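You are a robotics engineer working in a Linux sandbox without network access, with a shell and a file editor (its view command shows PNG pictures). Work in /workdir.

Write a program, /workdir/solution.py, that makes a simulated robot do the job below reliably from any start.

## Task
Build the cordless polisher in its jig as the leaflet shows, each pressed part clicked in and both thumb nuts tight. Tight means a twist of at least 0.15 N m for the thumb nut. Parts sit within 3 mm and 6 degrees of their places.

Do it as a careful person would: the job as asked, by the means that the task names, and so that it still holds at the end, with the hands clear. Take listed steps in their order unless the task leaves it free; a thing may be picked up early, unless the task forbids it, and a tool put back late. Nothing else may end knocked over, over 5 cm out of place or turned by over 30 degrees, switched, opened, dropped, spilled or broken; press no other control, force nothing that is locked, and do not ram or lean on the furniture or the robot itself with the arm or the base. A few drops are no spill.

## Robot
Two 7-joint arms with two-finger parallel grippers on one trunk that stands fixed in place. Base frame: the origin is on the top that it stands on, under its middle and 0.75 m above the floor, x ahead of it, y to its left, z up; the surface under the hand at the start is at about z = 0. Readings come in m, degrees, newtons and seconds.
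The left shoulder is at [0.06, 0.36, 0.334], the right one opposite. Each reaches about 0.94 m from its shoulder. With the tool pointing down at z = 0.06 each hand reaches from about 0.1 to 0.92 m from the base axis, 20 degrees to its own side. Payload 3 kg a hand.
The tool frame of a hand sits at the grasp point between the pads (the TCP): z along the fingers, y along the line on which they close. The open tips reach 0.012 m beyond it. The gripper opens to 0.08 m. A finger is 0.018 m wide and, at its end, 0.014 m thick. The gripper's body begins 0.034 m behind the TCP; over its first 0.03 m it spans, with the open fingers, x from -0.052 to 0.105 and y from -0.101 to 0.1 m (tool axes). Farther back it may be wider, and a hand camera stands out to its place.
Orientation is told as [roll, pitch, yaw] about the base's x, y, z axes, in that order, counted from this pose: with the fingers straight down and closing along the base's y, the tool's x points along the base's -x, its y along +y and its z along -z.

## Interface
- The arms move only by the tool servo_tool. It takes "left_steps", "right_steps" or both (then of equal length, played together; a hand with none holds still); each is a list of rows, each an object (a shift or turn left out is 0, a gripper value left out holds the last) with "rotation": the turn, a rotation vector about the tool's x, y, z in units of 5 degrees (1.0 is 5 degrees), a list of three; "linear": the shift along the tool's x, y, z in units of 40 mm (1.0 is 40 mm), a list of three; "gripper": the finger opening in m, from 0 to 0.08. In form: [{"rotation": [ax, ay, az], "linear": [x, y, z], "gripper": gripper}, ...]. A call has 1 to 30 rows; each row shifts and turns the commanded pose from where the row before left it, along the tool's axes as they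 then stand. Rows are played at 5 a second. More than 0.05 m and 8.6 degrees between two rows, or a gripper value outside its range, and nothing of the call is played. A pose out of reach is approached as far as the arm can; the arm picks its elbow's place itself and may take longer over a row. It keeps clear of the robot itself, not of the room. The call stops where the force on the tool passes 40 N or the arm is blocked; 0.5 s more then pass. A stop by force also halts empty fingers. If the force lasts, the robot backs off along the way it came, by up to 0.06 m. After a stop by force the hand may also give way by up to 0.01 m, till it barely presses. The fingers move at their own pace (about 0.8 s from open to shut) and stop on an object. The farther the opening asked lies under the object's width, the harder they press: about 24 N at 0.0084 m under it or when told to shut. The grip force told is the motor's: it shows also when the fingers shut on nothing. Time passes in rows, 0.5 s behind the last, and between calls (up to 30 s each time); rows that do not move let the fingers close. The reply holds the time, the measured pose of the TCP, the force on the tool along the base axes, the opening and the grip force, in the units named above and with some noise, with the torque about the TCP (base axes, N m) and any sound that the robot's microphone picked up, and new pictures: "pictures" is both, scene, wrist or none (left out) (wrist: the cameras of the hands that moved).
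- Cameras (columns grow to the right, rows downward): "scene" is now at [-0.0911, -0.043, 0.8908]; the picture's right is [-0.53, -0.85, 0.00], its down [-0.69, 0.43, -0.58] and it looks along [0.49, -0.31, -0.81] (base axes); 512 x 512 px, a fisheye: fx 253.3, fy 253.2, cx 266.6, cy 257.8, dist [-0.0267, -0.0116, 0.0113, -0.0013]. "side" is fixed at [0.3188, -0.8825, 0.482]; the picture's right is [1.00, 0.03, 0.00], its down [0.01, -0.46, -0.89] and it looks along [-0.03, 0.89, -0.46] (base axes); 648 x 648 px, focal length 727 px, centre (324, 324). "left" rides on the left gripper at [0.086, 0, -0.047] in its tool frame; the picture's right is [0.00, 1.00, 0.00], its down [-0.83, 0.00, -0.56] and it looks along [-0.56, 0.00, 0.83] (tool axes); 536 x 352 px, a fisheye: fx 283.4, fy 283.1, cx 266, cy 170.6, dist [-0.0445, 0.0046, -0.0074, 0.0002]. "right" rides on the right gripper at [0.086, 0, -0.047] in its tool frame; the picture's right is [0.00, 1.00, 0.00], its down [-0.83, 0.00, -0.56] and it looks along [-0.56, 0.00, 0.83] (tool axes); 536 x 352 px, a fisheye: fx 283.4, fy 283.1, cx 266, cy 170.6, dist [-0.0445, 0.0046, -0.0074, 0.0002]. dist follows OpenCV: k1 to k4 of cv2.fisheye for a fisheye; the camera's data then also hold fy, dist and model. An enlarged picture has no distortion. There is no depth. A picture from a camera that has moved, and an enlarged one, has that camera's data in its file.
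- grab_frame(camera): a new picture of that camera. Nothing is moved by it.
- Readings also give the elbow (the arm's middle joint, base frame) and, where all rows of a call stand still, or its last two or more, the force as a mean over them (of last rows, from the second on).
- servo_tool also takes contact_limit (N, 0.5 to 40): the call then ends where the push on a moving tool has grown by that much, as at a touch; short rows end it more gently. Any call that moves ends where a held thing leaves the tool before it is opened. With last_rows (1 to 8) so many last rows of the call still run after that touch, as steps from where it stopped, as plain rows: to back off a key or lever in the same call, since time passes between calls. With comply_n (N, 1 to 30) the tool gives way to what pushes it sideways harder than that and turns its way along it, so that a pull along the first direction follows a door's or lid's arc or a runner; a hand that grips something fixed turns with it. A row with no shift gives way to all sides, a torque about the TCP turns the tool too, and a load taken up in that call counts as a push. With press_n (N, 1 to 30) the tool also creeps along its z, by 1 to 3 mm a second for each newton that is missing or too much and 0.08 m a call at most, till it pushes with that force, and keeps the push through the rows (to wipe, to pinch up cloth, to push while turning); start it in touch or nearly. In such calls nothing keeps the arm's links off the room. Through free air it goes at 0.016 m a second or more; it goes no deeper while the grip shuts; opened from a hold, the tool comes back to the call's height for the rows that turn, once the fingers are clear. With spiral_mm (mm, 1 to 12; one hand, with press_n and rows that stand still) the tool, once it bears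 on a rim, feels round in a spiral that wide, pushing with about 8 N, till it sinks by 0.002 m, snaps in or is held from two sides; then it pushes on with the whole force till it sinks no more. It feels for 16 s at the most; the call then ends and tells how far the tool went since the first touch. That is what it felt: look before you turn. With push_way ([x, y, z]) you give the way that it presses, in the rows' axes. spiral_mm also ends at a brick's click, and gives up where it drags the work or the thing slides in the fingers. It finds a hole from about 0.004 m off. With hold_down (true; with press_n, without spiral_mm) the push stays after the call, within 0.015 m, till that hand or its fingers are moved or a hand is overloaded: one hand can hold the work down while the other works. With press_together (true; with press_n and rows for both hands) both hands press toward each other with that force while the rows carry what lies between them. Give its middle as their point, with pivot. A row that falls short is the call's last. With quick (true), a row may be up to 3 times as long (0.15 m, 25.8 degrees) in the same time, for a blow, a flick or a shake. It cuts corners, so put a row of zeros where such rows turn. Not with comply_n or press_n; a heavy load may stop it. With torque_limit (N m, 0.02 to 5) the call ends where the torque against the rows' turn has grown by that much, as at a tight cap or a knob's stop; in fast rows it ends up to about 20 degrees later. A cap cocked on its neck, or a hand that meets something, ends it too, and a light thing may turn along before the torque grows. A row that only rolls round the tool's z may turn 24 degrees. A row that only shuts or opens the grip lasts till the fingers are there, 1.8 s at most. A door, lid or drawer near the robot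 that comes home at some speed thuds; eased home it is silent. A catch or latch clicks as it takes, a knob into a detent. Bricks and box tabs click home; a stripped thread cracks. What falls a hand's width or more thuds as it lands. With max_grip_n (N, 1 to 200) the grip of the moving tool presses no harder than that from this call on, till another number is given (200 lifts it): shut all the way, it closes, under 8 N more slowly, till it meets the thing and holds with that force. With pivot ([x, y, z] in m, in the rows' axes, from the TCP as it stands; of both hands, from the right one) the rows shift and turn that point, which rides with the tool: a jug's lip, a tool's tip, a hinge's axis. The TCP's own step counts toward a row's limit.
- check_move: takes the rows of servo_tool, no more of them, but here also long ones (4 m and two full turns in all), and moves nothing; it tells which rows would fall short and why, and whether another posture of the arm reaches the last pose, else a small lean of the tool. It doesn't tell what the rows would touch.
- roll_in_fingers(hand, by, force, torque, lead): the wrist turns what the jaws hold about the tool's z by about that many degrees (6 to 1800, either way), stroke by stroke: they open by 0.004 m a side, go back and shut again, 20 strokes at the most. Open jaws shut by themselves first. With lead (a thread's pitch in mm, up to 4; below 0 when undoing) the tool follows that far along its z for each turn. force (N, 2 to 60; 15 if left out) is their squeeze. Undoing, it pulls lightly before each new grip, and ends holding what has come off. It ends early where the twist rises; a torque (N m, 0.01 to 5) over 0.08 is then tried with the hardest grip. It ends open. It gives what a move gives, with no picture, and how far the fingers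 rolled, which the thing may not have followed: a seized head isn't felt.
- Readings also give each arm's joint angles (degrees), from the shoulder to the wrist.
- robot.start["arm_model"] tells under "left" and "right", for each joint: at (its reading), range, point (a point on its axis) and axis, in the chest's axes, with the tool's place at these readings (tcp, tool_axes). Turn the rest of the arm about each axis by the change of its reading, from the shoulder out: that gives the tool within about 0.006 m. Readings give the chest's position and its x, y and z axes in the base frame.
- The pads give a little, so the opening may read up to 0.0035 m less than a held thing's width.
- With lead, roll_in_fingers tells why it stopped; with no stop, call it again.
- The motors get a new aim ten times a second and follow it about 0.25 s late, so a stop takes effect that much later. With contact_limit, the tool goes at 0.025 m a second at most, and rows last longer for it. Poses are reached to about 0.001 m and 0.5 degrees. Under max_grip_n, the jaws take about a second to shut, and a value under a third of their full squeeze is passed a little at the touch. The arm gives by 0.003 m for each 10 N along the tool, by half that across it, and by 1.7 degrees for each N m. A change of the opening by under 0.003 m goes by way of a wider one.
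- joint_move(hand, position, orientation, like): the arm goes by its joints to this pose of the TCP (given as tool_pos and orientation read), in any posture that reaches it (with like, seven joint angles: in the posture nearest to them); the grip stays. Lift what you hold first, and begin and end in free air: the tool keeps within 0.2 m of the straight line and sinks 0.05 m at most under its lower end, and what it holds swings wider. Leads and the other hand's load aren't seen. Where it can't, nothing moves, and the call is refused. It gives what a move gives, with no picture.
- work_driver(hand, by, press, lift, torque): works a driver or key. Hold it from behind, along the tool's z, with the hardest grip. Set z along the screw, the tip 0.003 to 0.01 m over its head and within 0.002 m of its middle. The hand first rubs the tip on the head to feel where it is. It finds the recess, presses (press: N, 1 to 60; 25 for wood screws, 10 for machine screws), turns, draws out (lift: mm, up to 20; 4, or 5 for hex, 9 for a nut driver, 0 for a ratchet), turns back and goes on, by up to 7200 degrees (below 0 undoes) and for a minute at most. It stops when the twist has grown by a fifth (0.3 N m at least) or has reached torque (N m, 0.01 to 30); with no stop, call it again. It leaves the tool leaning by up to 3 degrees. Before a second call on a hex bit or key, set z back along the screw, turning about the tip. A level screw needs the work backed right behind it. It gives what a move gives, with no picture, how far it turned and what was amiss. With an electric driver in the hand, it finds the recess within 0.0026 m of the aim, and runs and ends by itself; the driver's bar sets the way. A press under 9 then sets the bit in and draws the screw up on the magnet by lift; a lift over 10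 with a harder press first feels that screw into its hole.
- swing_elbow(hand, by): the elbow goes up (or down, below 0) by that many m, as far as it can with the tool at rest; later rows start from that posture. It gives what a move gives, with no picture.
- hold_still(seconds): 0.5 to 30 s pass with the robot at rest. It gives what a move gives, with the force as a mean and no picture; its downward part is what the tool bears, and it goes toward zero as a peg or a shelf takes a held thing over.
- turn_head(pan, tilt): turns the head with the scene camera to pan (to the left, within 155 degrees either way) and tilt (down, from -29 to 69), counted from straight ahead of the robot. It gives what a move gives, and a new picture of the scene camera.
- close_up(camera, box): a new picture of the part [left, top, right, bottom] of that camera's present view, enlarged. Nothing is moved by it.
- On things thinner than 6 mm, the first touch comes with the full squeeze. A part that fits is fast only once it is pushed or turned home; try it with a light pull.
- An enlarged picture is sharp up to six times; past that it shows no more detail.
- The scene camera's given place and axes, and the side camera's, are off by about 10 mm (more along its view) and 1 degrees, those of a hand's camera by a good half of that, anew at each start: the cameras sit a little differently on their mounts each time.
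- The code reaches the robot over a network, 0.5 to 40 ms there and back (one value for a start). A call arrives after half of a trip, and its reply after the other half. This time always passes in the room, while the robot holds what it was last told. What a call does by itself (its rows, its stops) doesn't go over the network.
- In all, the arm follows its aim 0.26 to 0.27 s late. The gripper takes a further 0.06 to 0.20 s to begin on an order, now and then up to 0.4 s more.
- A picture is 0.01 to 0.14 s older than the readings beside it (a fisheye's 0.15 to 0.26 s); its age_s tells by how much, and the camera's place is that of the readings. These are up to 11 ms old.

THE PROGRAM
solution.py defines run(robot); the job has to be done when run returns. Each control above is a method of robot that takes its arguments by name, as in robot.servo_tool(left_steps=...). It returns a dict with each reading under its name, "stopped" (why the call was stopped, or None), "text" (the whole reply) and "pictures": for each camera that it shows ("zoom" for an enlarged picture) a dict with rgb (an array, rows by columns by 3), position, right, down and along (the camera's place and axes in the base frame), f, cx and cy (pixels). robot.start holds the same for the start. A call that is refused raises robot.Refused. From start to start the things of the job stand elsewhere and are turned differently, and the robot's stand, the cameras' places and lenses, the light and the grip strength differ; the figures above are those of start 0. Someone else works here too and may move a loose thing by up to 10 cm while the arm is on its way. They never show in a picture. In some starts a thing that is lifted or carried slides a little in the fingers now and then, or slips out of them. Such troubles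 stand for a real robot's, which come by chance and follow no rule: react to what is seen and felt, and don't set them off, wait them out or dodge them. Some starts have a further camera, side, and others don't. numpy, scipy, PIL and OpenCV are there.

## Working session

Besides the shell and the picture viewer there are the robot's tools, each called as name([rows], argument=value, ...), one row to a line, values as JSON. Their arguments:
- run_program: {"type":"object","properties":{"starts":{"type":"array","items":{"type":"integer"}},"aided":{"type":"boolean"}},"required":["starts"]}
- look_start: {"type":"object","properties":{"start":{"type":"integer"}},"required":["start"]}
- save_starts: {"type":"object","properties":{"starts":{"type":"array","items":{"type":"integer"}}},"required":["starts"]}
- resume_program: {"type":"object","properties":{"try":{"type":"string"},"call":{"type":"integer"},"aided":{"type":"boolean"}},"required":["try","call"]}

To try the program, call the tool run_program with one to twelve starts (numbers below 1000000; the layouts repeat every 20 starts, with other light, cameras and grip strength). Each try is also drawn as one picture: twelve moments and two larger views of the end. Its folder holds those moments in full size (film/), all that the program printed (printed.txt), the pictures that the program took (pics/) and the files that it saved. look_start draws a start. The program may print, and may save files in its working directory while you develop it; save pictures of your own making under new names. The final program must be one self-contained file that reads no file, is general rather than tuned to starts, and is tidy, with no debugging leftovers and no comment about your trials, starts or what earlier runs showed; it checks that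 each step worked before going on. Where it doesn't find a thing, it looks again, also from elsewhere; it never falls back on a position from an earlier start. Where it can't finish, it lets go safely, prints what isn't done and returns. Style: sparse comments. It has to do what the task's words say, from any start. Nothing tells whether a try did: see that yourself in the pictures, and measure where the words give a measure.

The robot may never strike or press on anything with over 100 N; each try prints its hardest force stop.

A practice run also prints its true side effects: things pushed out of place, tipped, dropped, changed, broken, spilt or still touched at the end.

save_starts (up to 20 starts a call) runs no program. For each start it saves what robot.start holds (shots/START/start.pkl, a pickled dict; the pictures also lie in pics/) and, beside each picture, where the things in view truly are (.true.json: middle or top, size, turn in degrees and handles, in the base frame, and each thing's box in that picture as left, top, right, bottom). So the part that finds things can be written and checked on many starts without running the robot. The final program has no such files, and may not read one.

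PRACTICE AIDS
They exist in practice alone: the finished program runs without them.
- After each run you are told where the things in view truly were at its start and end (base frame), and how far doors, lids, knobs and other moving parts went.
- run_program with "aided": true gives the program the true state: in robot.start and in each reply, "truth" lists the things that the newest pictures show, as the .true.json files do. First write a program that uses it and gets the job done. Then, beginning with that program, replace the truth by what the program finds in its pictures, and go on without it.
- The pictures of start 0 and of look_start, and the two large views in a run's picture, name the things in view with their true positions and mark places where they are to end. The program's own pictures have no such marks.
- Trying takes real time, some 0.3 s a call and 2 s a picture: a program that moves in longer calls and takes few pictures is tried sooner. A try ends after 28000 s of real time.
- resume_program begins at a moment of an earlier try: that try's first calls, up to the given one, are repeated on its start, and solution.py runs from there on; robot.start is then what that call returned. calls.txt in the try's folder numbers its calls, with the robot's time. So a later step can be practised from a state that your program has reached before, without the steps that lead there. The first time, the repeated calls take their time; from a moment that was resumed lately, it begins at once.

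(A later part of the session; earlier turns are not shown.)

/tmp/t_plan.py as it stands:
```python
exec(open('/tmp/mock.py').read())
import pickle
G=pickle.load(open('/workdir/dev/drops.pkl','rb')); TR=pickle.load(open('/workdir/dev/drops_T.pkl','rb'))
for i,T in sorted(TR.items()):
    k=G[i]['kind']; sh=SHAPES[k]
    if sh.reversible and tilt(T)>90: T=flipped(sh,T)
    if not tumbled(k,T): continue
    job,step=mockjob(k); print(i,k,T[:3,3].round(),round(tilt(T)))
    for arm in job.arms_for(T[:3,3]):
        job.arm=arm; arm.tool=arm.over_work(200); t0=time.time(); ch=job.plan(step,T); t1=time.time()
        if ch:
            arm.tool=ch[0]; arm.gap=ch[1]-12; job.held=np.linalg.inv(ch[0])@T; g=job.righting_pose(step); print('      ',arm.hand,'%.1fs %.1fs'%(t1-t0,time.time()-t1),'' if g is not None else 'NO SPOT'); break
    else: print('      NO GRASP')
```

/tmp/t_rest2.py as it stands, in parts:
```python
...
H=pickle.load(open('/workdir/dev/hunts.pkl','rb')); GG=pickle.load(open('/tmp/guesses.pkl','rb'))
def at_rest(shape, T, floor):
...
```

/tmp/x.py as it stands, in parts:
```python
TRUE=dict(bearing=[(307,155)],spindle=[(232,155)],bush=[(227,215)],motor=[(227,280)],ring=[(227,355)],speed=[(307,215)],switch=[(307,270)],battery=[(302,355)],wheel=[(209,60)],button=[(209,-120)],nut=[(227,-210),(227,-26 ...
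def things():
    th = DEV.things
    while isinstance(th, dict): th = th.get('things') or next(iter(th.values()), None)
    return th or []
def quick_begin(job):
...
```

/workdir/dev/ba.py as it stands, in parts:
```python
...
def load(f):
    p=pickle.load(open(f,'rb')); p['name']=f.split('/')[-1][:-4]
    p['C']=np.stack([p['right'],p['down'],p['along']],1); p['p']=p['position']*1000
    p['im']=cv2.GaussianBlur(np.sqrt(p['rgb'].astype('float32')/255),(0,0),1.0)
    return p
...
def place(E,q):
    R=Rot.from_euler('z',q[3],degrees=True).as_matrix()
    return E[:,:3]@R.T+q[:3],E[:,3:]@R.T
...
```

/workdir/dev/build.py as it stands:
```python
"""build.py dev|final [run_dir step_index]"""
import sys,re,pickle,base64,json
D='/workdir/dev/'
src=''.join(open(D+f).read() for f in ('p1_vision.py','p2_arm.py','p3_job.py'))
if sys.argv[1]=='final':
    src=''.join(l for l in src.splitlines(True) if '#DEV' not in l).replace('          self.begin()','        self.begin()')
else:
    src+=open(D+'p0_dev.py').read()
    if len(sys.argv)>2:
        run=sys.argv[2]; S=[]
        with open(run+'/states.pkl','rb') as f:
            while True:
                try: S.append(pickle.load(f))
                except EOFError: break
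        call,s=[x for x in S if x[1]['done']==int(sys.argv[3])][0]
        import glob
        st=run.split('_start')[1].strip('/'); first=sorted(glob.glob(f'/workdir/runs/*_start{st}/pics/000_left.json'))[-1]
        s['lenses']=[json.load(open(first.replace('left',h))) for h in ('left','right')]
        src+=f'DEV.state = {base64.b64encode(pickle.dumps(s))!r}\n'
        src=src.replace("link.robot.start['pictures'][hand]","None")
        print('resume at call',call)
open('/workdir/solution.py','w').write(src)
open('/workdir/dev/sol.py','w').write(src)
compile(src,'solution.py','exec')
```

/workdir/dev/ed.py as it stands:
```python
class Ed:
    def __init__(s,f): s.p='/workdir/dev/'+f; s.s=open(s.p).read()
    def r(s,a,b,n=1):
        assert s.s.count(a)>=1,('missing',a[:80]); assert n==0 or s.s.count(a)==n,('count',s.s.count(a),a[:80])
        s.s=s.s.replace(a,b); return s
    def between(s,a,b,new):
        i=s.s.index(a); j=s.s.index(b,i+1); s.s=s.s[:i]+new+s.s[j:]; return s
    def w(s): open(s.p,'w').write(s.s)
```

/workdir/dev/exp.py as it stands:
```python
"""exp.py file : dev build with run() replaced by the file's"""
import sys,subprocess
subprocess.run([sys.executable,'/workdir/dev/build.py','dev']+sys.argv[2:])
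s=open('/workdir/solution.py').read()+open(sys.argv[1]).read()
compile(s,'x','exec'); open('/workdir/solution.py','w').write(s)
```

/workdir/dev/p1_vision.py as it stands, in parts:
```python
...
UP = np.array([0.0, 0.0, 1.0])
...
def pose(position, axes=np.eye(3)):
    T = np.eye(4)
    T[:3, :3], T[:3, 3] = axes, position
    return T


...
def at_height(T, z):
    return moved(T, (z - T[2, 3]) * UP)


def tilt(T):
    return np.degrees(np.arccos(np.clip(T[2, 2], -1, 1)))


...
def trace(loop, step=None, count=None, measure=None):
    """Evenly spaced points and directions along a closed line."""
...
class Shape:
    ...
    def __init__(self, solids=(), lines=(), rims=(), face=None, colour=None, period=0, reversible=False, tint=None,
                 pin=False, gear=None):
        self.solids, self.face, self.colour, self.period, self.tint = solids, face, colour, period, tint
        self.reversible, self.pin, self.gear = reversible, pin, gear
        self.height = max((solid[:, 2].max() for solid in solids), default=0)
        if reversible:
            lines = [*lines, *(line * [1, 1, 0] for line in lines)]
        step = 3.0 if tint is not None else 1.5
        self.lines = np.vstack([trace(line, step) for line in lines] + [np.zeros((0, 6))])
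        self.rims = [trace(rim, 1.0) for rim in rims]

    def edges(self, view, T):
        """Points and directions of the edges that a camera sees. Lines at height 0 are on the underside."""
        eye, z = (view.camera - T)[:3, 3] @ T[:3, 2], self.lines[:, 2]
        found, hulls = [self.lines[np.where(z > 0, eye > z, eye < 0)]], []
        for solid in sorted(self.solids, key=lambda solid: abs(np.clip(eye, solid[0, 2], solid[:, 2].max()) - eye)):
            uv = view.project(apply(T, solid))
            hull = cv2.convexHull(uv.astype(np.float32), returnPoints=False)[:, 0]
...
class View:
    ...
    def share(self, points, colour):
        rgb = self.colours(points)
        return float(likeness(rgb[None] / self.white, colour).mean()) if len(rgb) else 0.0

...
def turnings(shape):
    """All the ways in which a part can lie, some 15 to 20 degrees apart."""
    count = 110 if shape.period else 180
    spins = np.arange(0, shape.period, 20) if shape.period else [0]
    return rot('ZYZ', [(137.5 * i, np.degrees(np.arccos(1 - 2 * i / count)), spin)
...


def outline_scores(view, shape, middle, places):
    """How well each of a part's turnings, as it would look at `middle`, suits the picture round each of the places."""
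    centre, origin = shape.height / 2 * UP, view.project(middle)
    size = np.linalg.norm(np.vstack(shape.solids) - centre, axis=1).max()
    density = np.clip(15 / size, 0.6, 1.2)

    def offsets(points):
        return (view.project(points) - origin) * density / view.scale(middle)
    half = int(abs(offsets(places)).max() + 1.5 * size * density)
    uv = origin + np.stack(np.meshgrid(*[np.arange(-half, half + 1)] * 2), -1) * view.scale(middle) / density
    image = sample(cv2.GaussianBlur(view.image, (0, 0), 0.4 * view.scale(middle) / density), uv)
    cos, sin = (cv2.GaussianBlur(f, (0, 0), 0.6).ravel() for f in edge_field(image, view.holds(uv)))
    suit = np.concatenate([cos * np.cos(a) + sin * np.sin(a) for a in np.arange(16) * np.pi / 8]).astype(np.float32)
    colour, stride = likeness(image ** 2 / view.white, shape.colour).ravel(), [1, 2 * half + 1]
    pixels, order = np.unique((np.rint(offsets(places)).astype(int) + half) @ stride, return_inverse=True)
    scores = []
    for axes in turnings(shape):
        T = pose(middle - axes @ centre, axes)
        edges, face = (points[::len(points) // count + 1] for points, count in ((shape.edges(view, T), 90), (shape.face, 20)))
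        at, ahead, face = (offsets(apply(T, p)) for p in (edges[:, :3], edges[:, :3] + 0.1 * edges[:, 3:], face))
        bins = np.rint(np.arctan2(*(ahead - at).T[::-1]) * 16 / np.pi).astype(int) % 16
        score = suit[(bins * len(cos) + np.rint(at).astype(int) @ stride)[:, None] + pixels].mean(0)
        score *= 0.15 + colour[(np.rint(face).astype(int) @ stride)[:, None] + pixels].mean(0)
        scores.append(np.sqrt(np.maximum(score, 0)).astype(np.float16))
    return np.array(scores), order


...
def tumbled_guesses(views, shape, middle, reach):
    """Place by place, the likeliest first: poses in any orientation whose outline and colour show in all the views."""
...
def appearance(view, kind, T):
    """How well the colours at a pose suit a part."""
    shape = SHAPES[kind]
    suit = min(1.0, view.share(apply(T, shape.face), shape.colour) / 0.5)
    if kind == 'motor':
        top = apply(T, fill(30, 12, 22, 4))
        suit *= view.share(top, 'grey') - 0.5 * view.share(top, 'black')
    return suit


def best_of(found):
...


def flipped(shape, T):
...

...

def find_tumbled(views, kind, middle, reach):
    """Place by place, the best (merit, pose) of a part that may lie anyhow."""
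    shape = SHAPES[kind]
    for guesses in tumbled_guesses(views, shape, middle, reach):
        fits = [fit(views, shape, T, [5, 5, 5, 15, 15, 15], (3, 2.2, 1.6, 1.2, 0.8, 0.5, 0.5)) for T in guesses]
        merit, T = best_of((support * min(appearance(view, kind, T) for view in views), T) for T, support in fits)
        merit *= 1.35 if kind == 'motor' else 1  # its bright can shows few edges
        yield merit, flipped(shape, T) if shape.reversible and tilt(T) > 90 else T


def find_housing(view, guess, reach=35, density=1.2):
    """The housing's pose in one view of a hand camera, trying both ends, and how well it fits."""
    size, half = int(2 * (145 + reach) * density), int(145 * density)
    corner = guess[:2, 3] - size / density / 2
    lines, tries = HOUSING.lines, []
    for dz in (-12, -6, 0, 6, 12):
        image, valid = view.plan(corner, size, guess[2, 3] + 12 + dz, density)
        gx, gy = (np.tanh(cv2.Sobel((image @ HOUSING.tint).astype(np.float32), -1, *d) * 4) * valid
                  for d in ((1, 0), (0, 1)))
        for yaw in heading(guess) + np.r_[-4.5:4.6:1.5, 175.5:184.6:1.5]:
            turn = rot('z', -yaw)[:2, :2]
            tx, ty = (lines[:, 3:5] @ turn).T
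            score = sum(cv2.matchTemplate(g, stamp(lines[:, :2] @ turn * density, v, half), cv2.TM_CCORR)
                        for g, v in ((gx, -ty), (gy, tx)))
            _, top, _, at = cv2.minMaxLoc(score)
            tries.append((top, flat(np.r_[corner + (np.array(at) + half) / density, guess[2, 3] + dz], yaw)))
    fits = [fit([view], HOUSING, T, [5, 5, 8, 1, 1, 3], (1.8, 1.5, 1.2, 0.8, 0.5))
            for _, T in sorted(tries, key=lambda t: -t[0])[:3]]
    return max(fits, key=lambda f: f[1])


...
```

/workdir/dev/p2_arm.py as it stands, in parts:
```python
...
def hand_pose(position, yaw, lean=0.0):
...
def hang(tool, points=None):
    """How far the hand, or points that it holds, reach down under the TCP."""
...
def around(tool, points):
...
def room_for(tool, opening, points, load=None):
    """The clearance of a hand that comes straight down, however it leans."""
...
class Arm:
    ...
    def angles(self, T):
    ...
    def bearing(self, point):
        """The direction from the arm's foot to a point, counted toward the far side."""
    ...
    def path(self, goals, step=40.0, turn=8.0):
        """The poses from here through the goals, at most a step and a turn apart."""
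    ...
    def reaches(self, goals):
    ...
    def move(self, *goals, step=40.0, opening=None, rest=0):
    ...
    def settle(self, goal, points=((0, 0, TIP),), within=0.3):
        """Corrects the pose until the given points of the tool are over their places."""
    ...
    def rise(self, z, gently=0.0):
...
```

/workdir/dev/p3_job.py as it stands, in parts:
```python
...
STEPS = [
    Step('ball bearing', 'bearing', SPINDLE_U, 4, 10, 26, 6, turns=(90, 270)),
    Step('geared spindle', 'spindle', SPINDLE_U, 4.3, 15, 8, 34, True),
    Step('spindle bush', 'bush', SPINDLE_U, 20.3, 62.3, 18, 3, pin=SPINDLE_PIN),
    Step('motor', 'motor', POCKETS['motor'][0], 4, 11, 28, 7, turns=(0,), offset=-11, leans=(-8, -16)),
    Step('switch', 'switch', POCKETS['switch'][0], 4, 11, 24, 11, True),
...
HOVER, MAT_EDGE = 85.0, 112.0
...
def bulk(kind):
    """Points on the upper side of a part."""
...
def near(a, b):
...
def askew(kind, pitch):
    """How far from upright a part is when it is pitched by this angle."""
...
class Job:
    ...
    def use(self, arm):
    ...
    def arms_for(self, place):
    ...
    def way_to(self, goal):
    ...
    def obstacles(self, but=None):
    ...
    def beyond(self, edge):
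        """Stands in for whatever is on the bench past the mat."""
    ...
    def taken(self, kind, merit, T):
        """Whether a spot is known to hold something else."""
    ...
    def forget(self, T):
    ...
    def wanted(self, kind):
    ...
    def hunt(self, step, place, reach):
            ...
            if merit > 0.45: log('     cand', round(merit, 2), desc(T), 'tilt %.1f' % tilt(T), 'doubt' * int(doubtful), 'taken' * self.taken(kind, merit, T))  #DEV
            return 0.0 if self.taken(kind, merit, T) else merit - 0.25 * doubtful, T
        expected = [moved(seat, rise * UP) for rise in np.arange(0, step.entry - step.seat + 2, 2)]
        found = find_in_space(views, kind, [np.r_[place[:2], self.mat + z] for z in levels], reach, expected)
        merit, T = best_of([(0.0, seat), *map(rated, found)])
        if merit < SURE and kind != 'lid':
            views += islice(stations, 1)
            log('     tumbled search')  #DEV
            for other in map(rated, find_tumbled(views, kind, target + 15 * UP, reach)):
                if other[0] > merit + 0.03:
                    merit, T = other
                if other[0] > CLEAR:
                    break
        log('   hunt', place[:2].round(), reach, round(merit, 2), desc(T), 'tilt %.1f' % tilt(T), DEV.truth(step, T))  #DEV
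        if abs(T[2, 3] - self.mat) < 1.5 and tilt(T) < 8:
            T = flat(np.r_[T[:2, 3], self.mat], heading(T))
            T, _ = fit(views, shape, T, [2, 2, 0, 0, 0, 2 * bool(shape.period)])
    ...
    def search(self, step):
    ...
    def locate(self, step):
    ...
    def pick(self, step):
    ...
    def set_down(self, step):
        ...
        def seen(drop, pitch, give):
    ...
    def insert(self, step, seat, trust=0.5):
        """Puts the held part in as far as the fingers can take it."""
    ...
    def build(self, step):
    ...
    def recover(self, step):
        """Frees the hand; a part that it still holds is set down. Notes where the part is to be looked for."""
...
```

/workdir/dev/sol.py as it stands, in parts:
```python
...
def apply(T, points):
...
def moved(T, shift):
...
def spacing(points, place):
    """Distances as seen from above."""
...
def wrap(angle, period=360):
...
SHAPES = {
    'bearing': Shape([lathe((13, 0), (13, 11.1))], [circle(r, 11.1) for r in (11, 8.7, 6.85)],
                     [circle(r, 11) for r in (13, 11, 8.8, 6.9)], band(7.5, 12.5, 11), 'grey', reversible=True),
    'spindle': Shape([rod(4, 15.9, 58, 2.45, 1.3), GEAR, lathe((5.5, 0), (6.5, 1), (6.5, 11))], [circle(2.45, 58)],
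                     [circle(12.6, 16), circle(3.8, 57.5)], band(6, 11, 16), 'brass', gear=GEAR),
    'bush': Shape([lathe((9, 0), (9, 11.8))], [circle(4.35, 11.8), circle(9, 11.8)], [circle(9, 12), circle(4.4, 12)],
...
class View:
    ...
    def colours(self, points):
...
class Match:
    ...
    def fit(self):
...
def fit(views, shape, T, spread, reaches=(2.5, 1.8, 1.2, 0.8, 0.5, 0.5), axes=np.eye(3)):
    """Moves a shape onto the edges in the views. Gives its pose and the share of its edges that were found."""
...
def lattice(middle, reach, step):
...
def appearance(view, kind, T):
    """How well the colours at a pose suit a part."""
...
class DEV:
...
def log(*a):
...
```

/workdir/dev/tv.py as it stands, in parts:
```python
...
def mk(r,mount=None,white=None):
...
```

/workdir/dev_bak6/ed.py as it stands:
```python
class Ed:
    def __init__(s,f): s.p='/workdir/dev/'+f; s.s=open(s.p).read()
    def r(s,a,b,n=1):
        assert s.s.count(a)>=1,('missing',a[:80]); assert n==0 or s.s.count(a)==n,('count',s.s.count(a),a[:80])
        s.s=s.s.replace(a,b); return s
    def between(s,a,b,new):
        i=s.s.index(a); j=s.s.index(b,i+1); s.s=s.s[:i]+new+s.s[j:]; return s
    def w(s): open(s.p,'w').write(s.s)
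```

View /tmp/m.png

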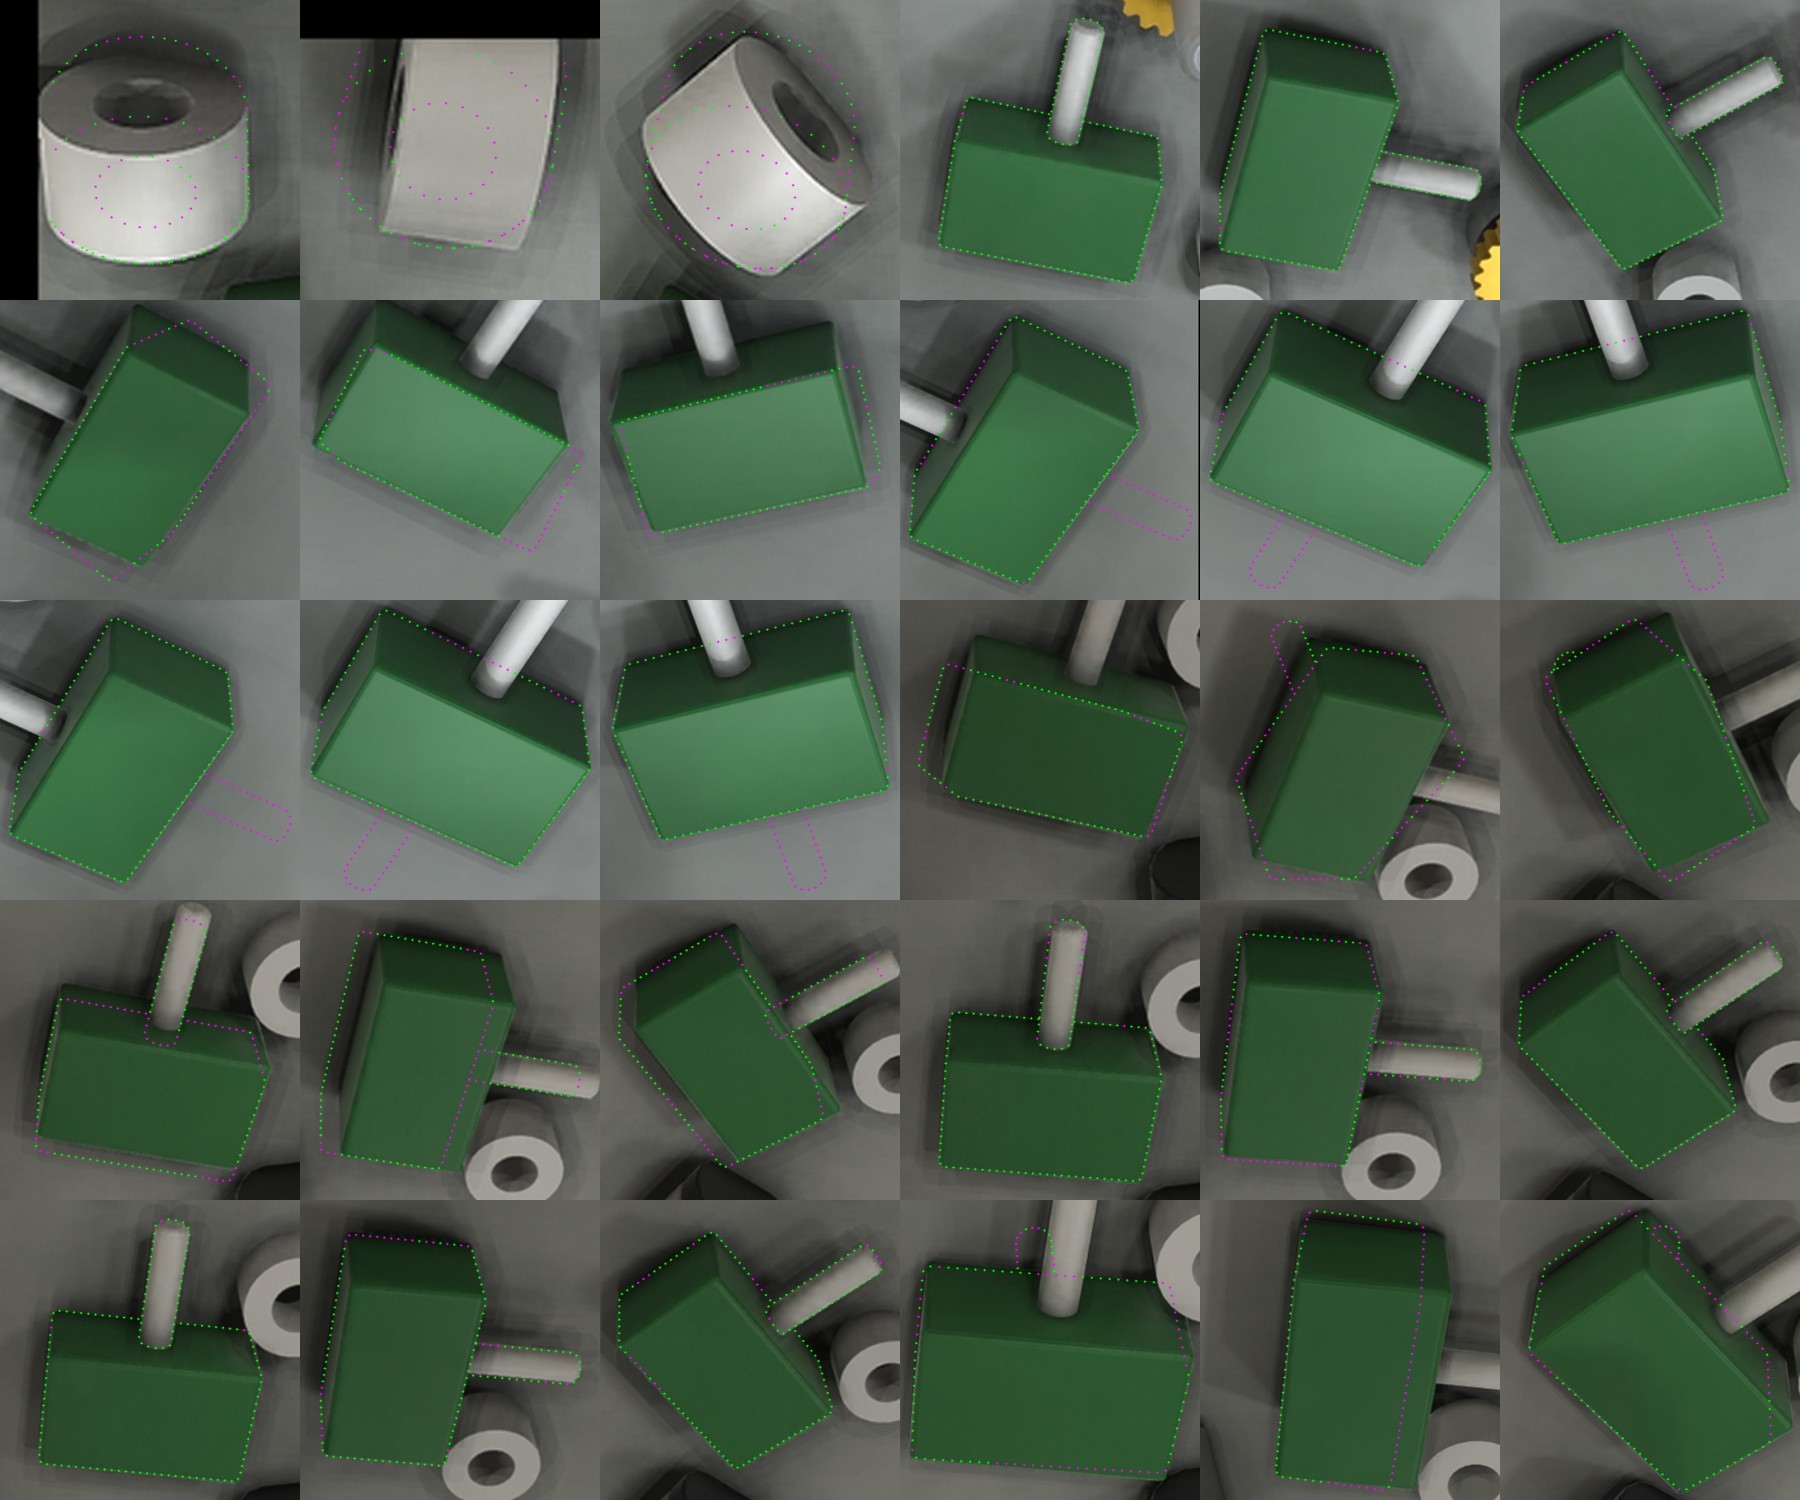

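```bash
cd /workdir; cat > /tmp/t_rest3.py <<'E'
exec(open('/tmp/t_rest2.py').read().split('ims=[]')[0])
for i in (9,22,20):
    g=H[i]; kind=g['kind']; shape=SHAPES[kind]; views=[mk(r) for r in g['recs']]
    fits=[fit(views,shape,at_rest(shape,T,6),[5,5,0,0,0,15],(3, 2.2, 1.6, 1.2, 0.8, 0.5, 0.5)) for T in GG[i][0]]
    T,s=max(fits,key=lambda f:f[1]); print(i,s,[appearance(v,kind,T) for v in views],[v.white for v in views][:1])
    for v in views:
        c=v.colours(apply(T,shape.face))/v.white; print('   ',np.median(c,0),np.median(cv2.cvtColor(c[None].astype('f4'),cv2.COLOR_RGB2HSV)[0],0))
E
python /tmp/t_rest3.py
```

```text
9 0.9474366223747374 [1.0, 1.0, 0.692234456539154] [array([0.64, 0.66, 0.65], dtype=float32)]
    [0.25 0.41 0.27] [127.85   0.38   0.41]
    [0.4  0.68 0.46] [131.23   0.41   0.68]
    [0.36 0.47 0.37] [126.92   0.22   0.47]
22 0.8689018413297492 [1.0, 1.0, 0.7466173768043518] [array([0.52, 0.52, 0.49], dtype=float32)]
    [0.22 0.38 0.23] [122.97   0.41   0.38]
    [0.36 0.61 0.4 ] [128.52   0.4    0.61]
    [0.34 0.44 0.34] [118.     0.23   0.44]
20 0.7951024203193333 [1.0, 1.0, 0.9568419456481934] [array([0.52, 0.52, 0.49], dtype=float32)]
    [0.21 0.37 0.23] [123.24   0.42   0.37]
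    [0.38 0.64 0.42] [128.66   0.4    0.64]
    [0.33 0.45 0.33] [118.76   0.25   0.45]
```

```bash
cd /workdir/dev; python - <<'E'
from ed import Ed
e=Ed('p1_vision.py')
e.r('''        self.rims = [trace(rim, 1.0) for rim in rims]
''','''        self.rims = [trace(rim, 1.0) for rim in rims]

    @property
    def heart(self):
        """The face, sunk into the solid that bears it: it has the part's colour from whichever side it is seen."""
        solid = min(self.solids, key=lambda solid: abs(solid[:, 2].max() - self.face[0, 2]))
        return self.face - np.ptp(solid[:, 2]) / 2 * UP
''')
e.r('''    scores = []
    for axes in turnings(shape):
        T = pose(middle - axes @ centre, axes)
        edges, face = (points[::len(points) // count + 1] for points, count in ((shape.edges(view, T), 90), (shape.face, 20)))
''','''    scores, heart = [], shape.heart
    for axes in turnings(shape):
        T = pose(middle - axes @ centre, axes)
        edges, face = (points[::len(points) // count + 1] for points, count in ((shape.edges(view, T), 90), (heart, 20)))
''')
e.r('''    suit = min(1.0, view.share(apply(T, shape.face), shape.colour) / 0.5)
''','''    suit = min(1.0, view.share(apply(T, shape.face if tilt(T) < 45 else shape.heart), shape.colour) / 0.5)
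''')
e.between('def find_tumbled(','def find_housing(','''def at_rest(shape, T, floor):
    """The nearest pose in which a part lies on a level floor."""
    up, core = T[2, :3], shape.solids[0]
    side = up * (abs(up) == abs(up).max() if shape.period or abs(up[2]) > 0.7 else [1, 1, 0])
    axes = T[:3, :3] @ Rot.align_vectors([up], [side / np.linalg.norm(side)])[0].as_matrix()
    return at_height(pose(apply(T, core.mean(0)) - axes @ core.mean(0), axes), floor - (core @ axes[2]).min())


def find_tumbled(views, kind, middle, reach, floor):
    """Place by place, the best (merit, pose) of a part that may lie anyhow."""
    shape = SHAPES[kind]
    centre = shape.solids[0].mean(0)
    quarter_turns = [pose(centre - axes @ centre, axes) for axes in Rot.create_group('O').as_matrix()]

    def judged(T, spread=(5, 5, 5, 15, 15, 15)):
        T, support = fit(views, shape, T, spread, (3, 2.2, 1.6, 1.2, 0.8, 0.5, 0.5))
        merit = support * min(appearance(view, kind, T) for view in views)
        return merit * (1.35 if kind == 'motor' else 1), T  # the motor's bright can shows few edges
    for guesses in tumbled_guesses(views, shape, middle, reach):
        best = best_of(map(judged, guesses))
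        if 0.4 < best[0] < 0.9:
            guesses += [best[1] @ turn for turn in quarter_turns]
            rested = best_of(judged(at_rest(shape, T, floor), (5, 5, 0, 0, 0, 15)) for T in guesses)
            best = best_of([best, rested, judged(rested[1])])
        merit, T = best
        yield merit, flipped(shape, T) if shape.reversible and tilt(T) > 90 else T


''')
e.w()
Ed('p3_job.py').r("target + 15 * UP, reach))","target + 15 * UP, reach, self.mat))").w()
E
cat > /tmp/t_rest4.py <<'E'
import sys; sys.path.insert(0,'/workdir/dev')
from tv import *
H=pickle.load(open('/workdir/dev/hunts.pkl','rb'))
for i in map(int,sys.argv[1:]):
    g=H[i]; kind=g['kind']; shape=SHAPES[kind]; views=[mk(r) for r in g['recs']]; line=f'{i} {kind}'; t=time.time()
    for m,T in islice(find_tumbled(views,kind,g['target']+15*UP,20 if np.linalg.norm((g['target']-g['centre'])[:2])<20 else 55,6),3):
        line+=' %.2f(%.0f)'%(m,np.linalg.norm(apply(T,shape.height/2*UP)-g['centre']))
        if m>.72: break
    print(line,'%.0fs'%(time.time()-t),flush=True)
E
(python /tmp/t_rest4.py 0 1 2 3 9 11 12 13 15 30 & python /tmp/t_rest4.py 4 14 16 17 18 19 20 22 28 29; wait)
```

```text
0 bush 0.41(128) 0.32(123) 0.27(102) 8s
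1 bush 0.92(1) 2s
2 bush 0.92(1) 2s
4 switch 0.39(12) 0.89(1) 27s
14 bearing 0.95(0) 2s
3 switch 0.84(1) 21s
16 speed 0.90(1) 20s
9 speed 0.95(1) 17s
17 speed 0.93(1) 18s
11 speed 0.93(1) 23s
18 speed 0.87(1) 21s
12 speed 0.95(1) 16s
13 speed 0.96(1) 15s
19 speed 0.86(1) 20s
15 switch 0.88(1) 23s
20 speed 0.84(1) 24s
30 ring 0.84(1) 7s
22 speed 0.87(1) 25s
28 speed 0.82(1) 21s
29 speed 0.90(1) 21s
```

```bash
cd /workdir; cat > /tmp/t_fp.py <<'E'
import sys; sys.path.insert(0,'/workdir/dev')
from tv import *
G=pickle.load(open('/workdir/dev/drops.pkl','rb'))
for i in map(int,sys.argv[1:]):
    g=G[i]; kind=g['kind']; shape=SHAPES[kind]; views=[mk(r) for r in g['recs']]; line=f'{i} {kind} {g["t"]} {len(views)}'; t=time.time()
    for m,T in islice(find_tumbled(views,kind,g['recs'][0]['tag'][2]+15*UP,55,6),5):
        line+=' %.2f(%.0f,%.0f)'%(m,np.linalg.norm(apply(T,shape.height/2*UP)-g['c']),tilt(T))
    print(line,'%.0fs'%(time.time()-t),flush=True)
E
nohup python /tmp/t_fp.py 3 5 7 9 21 23 25 27 30 33 36 39 42 45 47 50 53 58 64 65 66 16 18 0 55 59 61 63 > /tmp/fp.txt 2>&1 &
sleep 20; cat /tmp/fp.txt
```

```text
3 bush {'name': 'spindle bush', 'centre': [0.268, 0.096, 0.023], 'size': [0.018, 0.018, 0.012], 'yaw': -123.0, 'tilt': 45, 'foot_top_z': [0.01, 0.037]} 4 0.29(35,62) 0.38(46,65) 0.31(35,67) 0.99(1,45) 0.29(53,85) 13s
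```

```bash
cd /workdir; python - <<'E'
import pickle,numpy as np
G=pickle.load(open('/workdir/dev/drops.pkl','rb'))
for i,g in enumerate(G): print(i,g['run'][-8:],g['kind'],g['c'].round().astype(int).tolist(),g['t']['tilt'],end=' | ' if i%3<2 else '\n')
E
echo; cat /tmp/drop.py; grep -l "left the tool" runs/0{25,26,27,28,29,30,31,33}_*/log.txt | wc -l;  for f in runs/0{25,26,27,28,29,30,31,33}_*/log.txt; do awk -v f=$f '/== /{s=$3" "$4} /TROUBLE.*(left the tool|no longer held)/{w=1; t=$1} w&&/hunt \[/{print substr(f,6,12),t,s,$0; w=0}' $f; done | sed 's/  */ /g' | cut -c1-140
```

```text
TRUE=dict(bearing=[(307,155)],spindle=[(232,155)],bush=[(227,215)],motor=[(227,280)],ring=[(227,355)],speed=[(307,215)],switch=[(307,270)],battery=[(302,355)],wheel=[(209,60)],button=[(209,-120)],nut=[(227,-210),(227,-265)],plate=[(230,-345)],pad=[(230,-430)],lid=[(316,-327)])
def things():
    th = DEV.things
    while isinstance(th, dict): th = th.get('things') or next(iter(th.values()), None)
    return th or []
def quick_begin(job):
    for arm in job.arms: arm.rise(420)
    job.arms[1].park()
    guess = job.first_glance()
    for arm in job.arms:
        job.use(arm); job.measure_housing(guess if job.housing is None else job.housing)
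    for k, ps in TRUE.items():
        job.sightings[k] = [(0.95, flat([*p, job.mat], 90)) for p in ps]
    job.homes = {kind: job.wanted(kind) for kind in SHAPES}
_play, _carry = Arm.play, Job.carry
INJ = dict(on=False, armed=False)
def play(self, rows, **o):
    if INJ['on'] and len(rows) > 6 and any(abs(np.array(r.get('linear', [0, 0, 0]))[:2]).max() > 0.2 for r in rows):
        INJ['on'] = INJ['armed'] = False
        k = int(INJ['rng'].integers(0, len(rows) - 1))
        rows = rows[:k] + [dict(rows[k], gripper=min(self.gap + 12, 80) / 1000)] + rows[k + 1:k + 3]
        _play(self, rows); self.link.events.add('left the tool')
        log('   DROP row', k, self.tool[:3, 3])
        raise Trouble('injected: the held thing left the tool')
    return _play(self, rows, **o)
def carry(self, step, goal):
    INJ['on'] = INJ['armed']
    try: _carry(self, step, goal)
    finally: INJ['on'] = False
Arm.play, Job.carry = play, carry
def true_of(job, step, near_to):
    th = [t for t in things() if t['name'] in step.name]
    return min(th, key=lambda t: np.linalg.norm(np.array(t['centre'][:2]) * 1000 - near_to[:2])) if th else None
14Traceback (most recent call last):
  File "<stdin>", line 3, in <module>
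TypeError: 'int' object is not subscriptable
```

```bash
cd /workdir; python - <<'E'
import pickle,numpy as np
G=pickle.load(open('/workdir/dev/drops.pkl','rb'))
for i,g in enumerate(G):
    t=g['t']; print(i,g['kind'],np.round(g['c']).astype(int).tolist(),t['tilt'] if isinstance(t,dict) else t,end=' | ' if i%4<3 else '\n')
E
echo; for f in runs/0{25,26,27,28,29,30,31,33}_*/log.txt; do grep -h -B3 -A3 "TROUBLE.*left the tool\|no longer held" $f | grep "TROUBLE" | head -3 | sed "s|^|${f:5:11} |" | cut -c1-120; done | head -40; cat /tmp/fp.txt | sed "s/{.*'tilt': \([0-9]*\).*}/\1/"
```

```text
0 battery [289, 51, 48] 6 | 1 battery [335, 77, 16] 180 | 2 battery [335, 43, 22] 24 | 3 bush [268, 96, 23] 45
4 bush [273, 164, 14] 90 | 5 bush [270, 151, 12] 180 | 6 bush [275, 171, 14] 90 | 7 button [214, -94, 12] 180
8 button [204, -87, 14] 90 | 9 button [194, -134, 14] 86 | 10 button [265, -77, 24] 119 | 11 lid [309, -273, 25] 5
12 lid [286, -42, 46] 27 | 13 lid [284, -119, 41] 25 | 14 lid [289, -176, 36] 24 | 15 lid [289, -154, 37] 25
16 motor [273, 38, 24] 9 | 17 motor [279, 157, 20] 122 | 18 motor [270, 39, 25] 10 | 19 motor [269, 147, 20] 53
20 motor [263, 134, 20] 126 | 21 nut [213, -165, 12] 180 | 22 nut [251, -48, 24] 126 | 23 nut [211, -121, 15] 90
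24 nut [274, -10, 52] 90 | 25 nut [258, -24, 52] 90 | 26 nut [229, -168, 12] 180 | 27 nut [202, -141, 15] 90
28 nut [216, -92, 12] 180 | 29 nut [266, -94, 19] 90 | 30 pad [251, -124, 44] 42 | 31 pad [223, -234, 17] 180
32 pad [252, -199, 23] 16 | 33 pad [181, -136, 16] 169 | 34 pad [162, 1, 11] 180 | 35 pad [269, 62, 77] 16
36 pad [262, -56, 36] 22 | 37 pad [268, 28, 61] 17 | 38 pad [253, -100, 46] 26 | 39 plate [263, -31, 30] 19
40 plate [275, 43, 27] 25 | 41 plate [224, -19, 25] 55 | 42 plate [178, -123, 14] 180 | 43 plate [257, 31, 56] 155
44 plate [268, 50, 30] 41 | 45 plate [197, -6, 19] 150 | 46 plate [228, -133, 23] 45 | 47 ring [274, 167, 12] 0
48 ring [249, 201, 12] 0 | 49 ring [271, 167, 12] 180 | 50 ring [273, 238, 12] 180 | 51 ring [263, 142, 12] 0
52 ring [266, 165, 12] 180 | 53 ring [237, 118, 21] 90 | 54 ring [242, 222, 18] 29 | 55 speed [292, 78, 39] 72
56 speed [275, 155, 15] 90 | 57 speed [299, 28, 46] 29 | 58 spindle [215, 140, 16] 103 | 59 switch [314, 76, 18] 115
60 switch [340, 110, 14] 90 | 61 switch [326, 115, 18] 90 | 62 switch [272, 23, 34] 25 | 63 switch [320, 120, 18] 90
64 wheel [219, 1, 14] 86 | 65 wheel [177, 19, 8] 86 | 66 wheel [267, -9, 18] 86 | 
025_start16  523 TROUBLE stopped in row 17 (left hand): the held thing left the tool; the commanded pose is now the meas
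025_start20  434 TROUBLE stopped in row 2 (left hand): the held thing left the tool; the commanded pose is now the measu
025_start21  169 TROUBLE stopped in row 3 (right hand): the held thing left the tool; the commanded pose is now the meas
028_start28  979 TROUBLE stopped in row 2 (right hand): the held thing left the tool; the commanded pose is now the meas
030_start27  313 TROUBLE stopped in row 3 (right hand): the held thing left the tool; the commanded pose is now the meas
030_start27  466 TROUBLE stopped in row 2 (left hand): the held thing left the tool; the commanded pose is now the measu
030_start39  530 TROUBLE stopped in row 19 (left hand): the held thing left the tool; the commanded pose is now the meas
030_start41  231 TROUBLE stopped in row 10 (right hand): the held thing left the tool; the commanded pose is now the mea
030_start43  169 TROUBLE stopped in row 18 (right hand): the held thing left the tool; the commanded pose is now the mea
030_start44  254 TROUBLE stopped in row 8 (right hand): the held thing left the tool; the commanded pose is now the meas
033_start49  266 TROUBLE stopped in row 9 (right hand): the held thing left the tool; the commanded pose is now the meas
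033_start50  438 TROUBLE stopped in row 25 (left hand): the held thing left the tool; the commanded pose is now the meas
033_start50  910 TROUBLE stopped in row 13 (left hand): the held thing left the tool; the commanded pose is now the meas
033_start56  461 TROUBLE stopped in row 13 (left hand): the held thing left the tool; the commanded pose is now the meas
033_start56  614 TROUBLE stopped in row 17 (left hand): the held thing left the tool; the commanded pose is now the meas
3 bush 45 4 0.29(35,62) 0.38(46,65) 0.31(35,67) 0.99(1,45) 0.29(53,85) 13s
5 bush 180 4 0.89(0,0) 0.89(0,0) 0.30(39,28) 0.34(22,71) 0.37(38,16) 21s
```

```bash
cd /workdir/dev; python - <<'E'
from ed import Ed
e=Ed('p3_job.py')
e.between('    def righting_pose(','    def set_down(','''    def righting_leans(self, step, load):
        """Ways to let go of a tumbled part, as (cost, lean, best twist, height). Failing all, it is laid ready for another try."""
        now, present = askew(step.kind, tilt(self.arm.tool @ self.held)), 5 * round(self.arm.angles(self.arm.tool)[1] / 5)
        for lean in range(-30, 71, 5):
            tool = hand_pose([0, 0, 0], 0, lean)
            left, drop = askew(step.kind, tilt(tool @ self.held)), max(0, hang(tool) + 1.5 - hang(tool, load))
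            z = self.mat + hang(tool, load) + drop
            if left < max(now - 55, 30) and drop < 16:
                yield max(left - max(now - 90, 15), 0) / 2.5 + drop / 2 + abs(lean) / 30, lean, 170 if lean > 10 else 50, z
            elif lean == present:
                yield 25, lean, 30 if self.held[0, 2] > 0 else 180, z

    def righting_pose(self, step):
        """The hand's pose that puts a tumbled part on a free spot of the mat, as upright as the hand can lean it."""
        arm, load = self.arm, apply(self.held, bulk(step.kind))
        points = np.vstack([self.obstacles(), self.beyond(MAT_EDGE)])
        low, high = np.sort([T[:3, 3] for T in sum(self.homes.values(), [])], 0)[[1, -2]]
        spots = lattice((low + high) / 2, (high - low) / 2 * [1, 1, 0], 14)
        space = np.array([spacing(points, spot).min() for spot in spots]) - np.ptp(load, axis=0).max() / 2
        costs = spacing(spots, arm.tool[:3, 3]) / 100 + np.maximum(0, 35 - space) / 5 + self.whim(len(spots))
        options = [(cost + costs[i] + abs(twist - best) / 50, spots[i], z, arm.side * (arm.bearing(spots[i]) + twist), lean)
                   for (cost, lean, best, z), i, twist in
                   product(self.righting_leans(step, load), np.flatnonzero(space > 4), range(-90, 191, 20))]
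        refused = set()
        for _, spot, z, yaw, lean in sorted(options, key=lambda option: option[0]):
            goal, stance = hand_pose(np.r_[spot[:2], z], yaw, lean), (*np.round(spot[:2] / 60), round(yaw / 30), lean // 15)
            if stance not in refused and room_for(goal, arm.gap + 12, around(goal, points), load) > 3:
                if arm.reaches(self.way_to(goal) + [moved(goal, [-5, 0, -3])]):
                    log('   righting', goal[:3, 3], arm.angles(goal)[:2], 'left %.0f' % tilt(goal @ self.held), 'drop %.0f' % (z - self.mat - hang(goal, load)), 'refused', len(refused))  #DEV
                    return goal
                refused.add(stance)

''')
e.r('''    def seat(self, step):
''','''    def whim(self, count=None):
        """A random cost that grows with each setback, so that a way that failed is not taken again and again."""
        return self.setbacks * np.random.random(count)

    def seat(self, step):
''')
e.r("                options.append((cost, tool, width + spare, poor))","                options.append((cost + self.whim(), tool, width + spare, poor))")
e.r("product((-25, -20, -10, 0, 15, 30, 40), (0, 3, 6, 12))","product((-30, -25, -20, -10, 0, 15, 30, 40), (0, 3, 6, 12))")
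e.r('''            self.lost = T[:3, 3]
            for arm in self.arms_for(T[:3, 3]):''','''            self.lost = T[:3, 3]
            self.forget(T)
            for arm in self.arms_for(T[:3, 3]):''')
e.r('''            self.forget(T)
            if not choice:''','''            if not choice:''')
e.r('''        arm.move(above, step=25)
        arm.settle(above, within=0.6)''','''        above = moved(above, 15 * bool(self.setbacks) * UP)
        arm.move(above, step=25)
        arm.settle(above, within=0.6)''')
e.r('''            return 0.0 if self.taken(kind, merit, T) else merit - 0.25 * doubtful, T''','''            known = self.taken(kind, merit, T) or any(near(T, other) for other in self.wanted(kind))
            return 0.0 if known else merit - 0.25 * doubtful, T''')
e.w()
E
python build.py dev; cat /tmp/fp.txt | sed "s/{.*'tilt': \([0-9]*\).*}/\1/"; time python /tmp/t_plan.py 2>&1 | cut -c1-170
```

```text
3 bush 45 4 0.29(35,62) 0.38(46,65) 0.31(35,67) 0.99(1,45) 0.29(53,85) 13s
5 bush 180 4 0.89(0,0) 0.89(0,0) 0.30(39,28) 0.34(22,71) 0.37(38,16) 21s
7 button 180 4 0.88(1,179) 0.88(1,179) 0.88(1,179) 0.88(1,179) 0.39(11,92) 34s
6 bush [274. 165.  15.] 90
         plan [ 70. -10.] [274.63 170.73  20.61] True 34.5 tried 0 room 6.6
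         righting [223.   215.    25.48] [224.17  50.  ] left 146 drop 6 refused 0
       right 1.5s 0.3s 
7 button [214. -93.  18.] 179
         plan [ -0. -25.] [213.53 -93.5   21.68] True 30.9 tried 0 room 7.1
         righting [ 237.   -275.     22.49] [-244.42   45.  ] left 109 drop 4 refused 0
       left 5.6s 0.9s 
17 motor [287. 150.  14.] 57
         plan [-10. -30.] [278.75 156.65  36.19] True 68.3 tried 0 room 1.4
         righting [223.   229.    30.57] [244.53  15.  ] left 13 drop 0 refused 0
       right 5.2s 0.3s 
19 motor [260. 145.  14.] 50
         plan [165.   0.] [269.45 147.41  35.6 ] True 67.6 tried 0 room 1.3
         righting [223.   229.    31.01] [244.53  35.  ] left 15 drop 0 refused 0
       right 5.0s 0.2s 
20 motor [262. 124.  14.] 55
         plan [110.  30.] [262.45 133.86  22.74] True 68.5 tried 0 room 5.6
         righting [223.   229.    21.87] [124.53 -10.  ] left 16 drop -0 refused 0
       right 2.5s 0.2s 
22 nut [246. -48.  21.] 54
      NO GRASP
24 nut [275.  -4.  52.] 88
         plan [-105.  -25.] [273.74  -9.86  61.23] True 33.5 tried 0 room 2.9
         righting [ 209.   -205.     22.49] [-205.23   45.  ] left 158 drop 4 refused 17
       left 1.6s 0.9s 
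29 nut [260. -94.  19.] 88
      NO GRASP
30 pad [ 256. -131.   36.] 42
         plan [-60.   0.] [ 251.24 -124.52   59.22] True 69.7 tried 0 room 4.0
         righting [ 251.   -247.     35.47] [-242.53   30.  ] left 13 drop 0 refused 0
       left 2.5s 0.4s 
31 pad [ 223. -233.   29.] 179
         plan [-15. -30.] [ 222.88 -233.63   30.56] True 69.7 tried 0 room 10.5
         righting [ 223.   -233.     35.53] [-204.63   60.  ] left 89 drop 2 refused 0
       left 5.3s 1.0s 
33 pad [ 179. -136.   27.] 170
         plan [-15. -30.] [ 180.82 -135.69   24.98] True 69.8 tried 0 room 12.0
         righting [ 209.   -233.     35.53] [-205.9   60. ] left 100 drop 1 refused 0
       left 8.2s 0.6s 
43 plate [252.  32.  69.] 155
         plan [120. -25.] [259.43  31.52  61.78] True 62.5 tried 0 room 4.0
         righting [307.   229.    32.58] [217.25  55.  ] left 87 drop 0 refused 0
       right 2.8s 1.4s 
44 plate [269.  59.  20.] 41
      NO GRASP
53 ring [242. 118.  21.] 90
         plan [-10. -30.] [236.25 118.45  32.54] True 47.1 tried 0 room 0.8
         righting [209.   229.    22.49] [245.8  45. ] left 16 drop 3 refused 0
       right 4.7s 0.6s 
58 spindle [228. 115.  23.] 103
         plan [115.  40.] [211.28 147.1   28.63] True 23.5 tried 0 room 1.3
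         righting [307.   159.    44.71] [ 34.55 -30.  ] left 33 drop 0 refused 0
       right 1.8s 0.3s 
real	1m23.229s
user	1m19.542s
sys	0m2.203s
```

```bash
cd /workdir/dev; python - <<'E'
from ed import Ed
e=Ed('p3_job.py')
e.r('''                    yield max(left, 5) / 3 + abs(lean) / 12 + 25 * cant + lift / 2, tool, np.ptp(extent), True''','''                    shallow = max(0, tips - waist[2] + 5)
                    yield max(left, 5) / 3 + abs(lean) / 12 + 25 * cant + lift / 4 + shallow / 2, tool, np.ptp(extent), True''')
e.w()
E
cat /tmp/base.py > /tmp/x.py; cat >> /tmp/x.py <<'E'
KINDS = ['wheel', 'button', 'pad', 'plate', 'switch', 'speed', 'motor', 'wheel', 'button', 'pad', 'switch', 'speed']
_leads = Job.leads
Job.leads = lambda self, step, place: islice(_leads(self, step, place), 3)
INV = dict(on=False)
_askew, _tumbled = askew, tumbled
def askew(kind, pitch):
    if not INV['on']: return _askew(kind, pitch)
    return abs(wrap(abs(wrap(pitch)) - INV['aim']))
def tumbled(kind, T):
    return True if INV['on'] else _tumbled(kind, T)
def truth_line(job, step, place):
    job.link('grab_frame', camera='scene')
    th = [t for t in things() if t['name'] in step.name]
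    if not th: return log('   TRUE unseen')
    t = min(th, key=lambda t: np.linalg.norm(np.array(t['centre'][:2]) * 1000 - place[:2]))
    log('   TRUE', np.array(t['centre']) * 1000, 'yaw', t.get('yaw'), 'tilt', t.get('tilt'))
    return t
def run(robot):
    import os, re
    job = Job(robot); quick_begin(job)
    n = int(re.search(r'start(\d+)', os.getcwd())[1]); kind = KINDS[n % 12]
    step = next(s for s in STEPS if s.kind == kind); real = kind in ('switch', 'speed', 'motor')
    if real:
        for s in STEPS[:min(STEPS.index(step), 4)]:
            for _ in range(3):
                try: job.build(s); break
                except Trouble as t: log('TROUBLE', t); job.recover(s)
    log('==', step.name, 'call', DEV.count)
    INV.update(on=True, aim=70 if kind == 'motor' else 90 if real else 180)
    def attempt():
        try:
            T = job.locate(step); job.use(job.arms_for(T[:3, 3])[0])
            if INV['on'] and tilt(T) > INV['aim'] - 25:
                INV['on'] = False; job.setbacks = 0; log('== INVERTED', DEV.count)
            if real and not INV['on']: job.build(step); return True
            job.pick(step); job.link.events.clear()
            if not INV['on']: job.recover(step); return True
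        except Trouble as t:
            log('TROUBLE', t); job.recover(step); job.setbacks += 5 if isinstance(t, Lost) else 1
            truth_line(job, step, job.lost if job.lost is not None else job.arm.tool[:3, 3])
    ok = False
    while job.setbacks < 7 and DEV.t < 640 and not ok:
        if INV['on'] and job.setbacks > 2: INV['on'] = False; job.setbacks = 0; log('== GIVE UP INVERTING')
        ok = attempt()
    log('RESULT', kind, ok, 'setbacks', job.setbacks)
    job.arm.rise(250)
E
python exp.py /tmp/x.py; sleep 420; cat /tmp/fp.txt | sed "s/{.*'tilt': \([0-9]*\).*}/\1/"
```

```text
3 bush 45 4 0.29(35,62) 0.38(46,65) 0.31(35,67) 0.99(1,45) 0.29(53,85) 13s
5 bush 180 4 0.89(0,0) 0.89(0,0) 0.30(39,28) 0.34(22,71) 0.37(38,16) 21s
7 button 180 4 0.88(1,179) 0.88(1,179) 0.88(1,179) 0.88(1,179) 0.39(11,92) 34s
9 button 86 4 0.89(1,86) 0.88(1,86) 0.89(1,86) 0.89(1,86) 0.88(1,86) 38s
21 nut 180 4 0.92(0,1) 0.92(0,1) 0.40(5,38) 0.29(10,51) 0.92(0,1) 26s
23 nut 90 4 0.85(1,90) 0.85(1,90) 0.84(1,90) 0.84(1,90) 0.85(1,90) 34s
25 nut 90 4 0.89(1,89) 0.89(1,89) 0.88(1,89) 0.56(11,59) 0.50(11,60) 32s
27 nut 90 4 0.87(0,90) 0.86(0,89) 0.87(0,90) 0.82(0,89) 0.85(0,89) 36s
30 pad 42 4 0.88(1,42) 0.88(1,42) 0.88(1,42) 0.31(4,144) 0.25(14,124) 41s
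33 pad 169 4 0.76(0,170) 0.76(0,170) 0.76(0,170) 0.27(8,166) 0.39(7,175) 40s
36 pad 22 4 0.83(0,22) 0.83(0,22) 0.83(0,22) 0.29(7,24) 0.34(10,42) 40s
39 plate 19 4 0.92(0,18) 0.92(0,18) 0.92(0,18) 0.92(0,18) 0.43(10,166) 37s
42 plate 180 4 0.90(1,180) 0.90(1,180) 0.89(1,180) 0.90(1,180) 0.91(1,180) 45s
45 plate 150 4 0.87(1,150) 0.87(1,150) 0.87(1,150) 0.87(1,150) 0.64(9,30) 68s
47 ring 0 4 0.93(1,0) 0.47(54,73) 0.93(1,0) 0.93(1,0) 0.93(1,0) 20s
50 ring 180 4 0.86(1,0) 0.85(1,0) 0.86(1,0) 0.40(51,78) 0.43(52,47) 41s
53 ring 90 4 0.48(35,65) 0.40(42,77) 0.37(41,83) 0.37(41,76) 0.39(47,84) 20s
```

```bash
pkill -f t_fp.py; cd /workdir; tail -5 solution.py
```

```text
    while job.setbacks < 7 and DEV.t < 640 and not ok:
        if INV['on'] and job.setbacks > 2: INV['on'] = False; job.setbacks = 0; log('== GIVE UP INVERTING')
        ok = attempt()
    log('RESULT', kind, ok, 'setbacks', job.setbacks)
    job.arm.rise(250)
```

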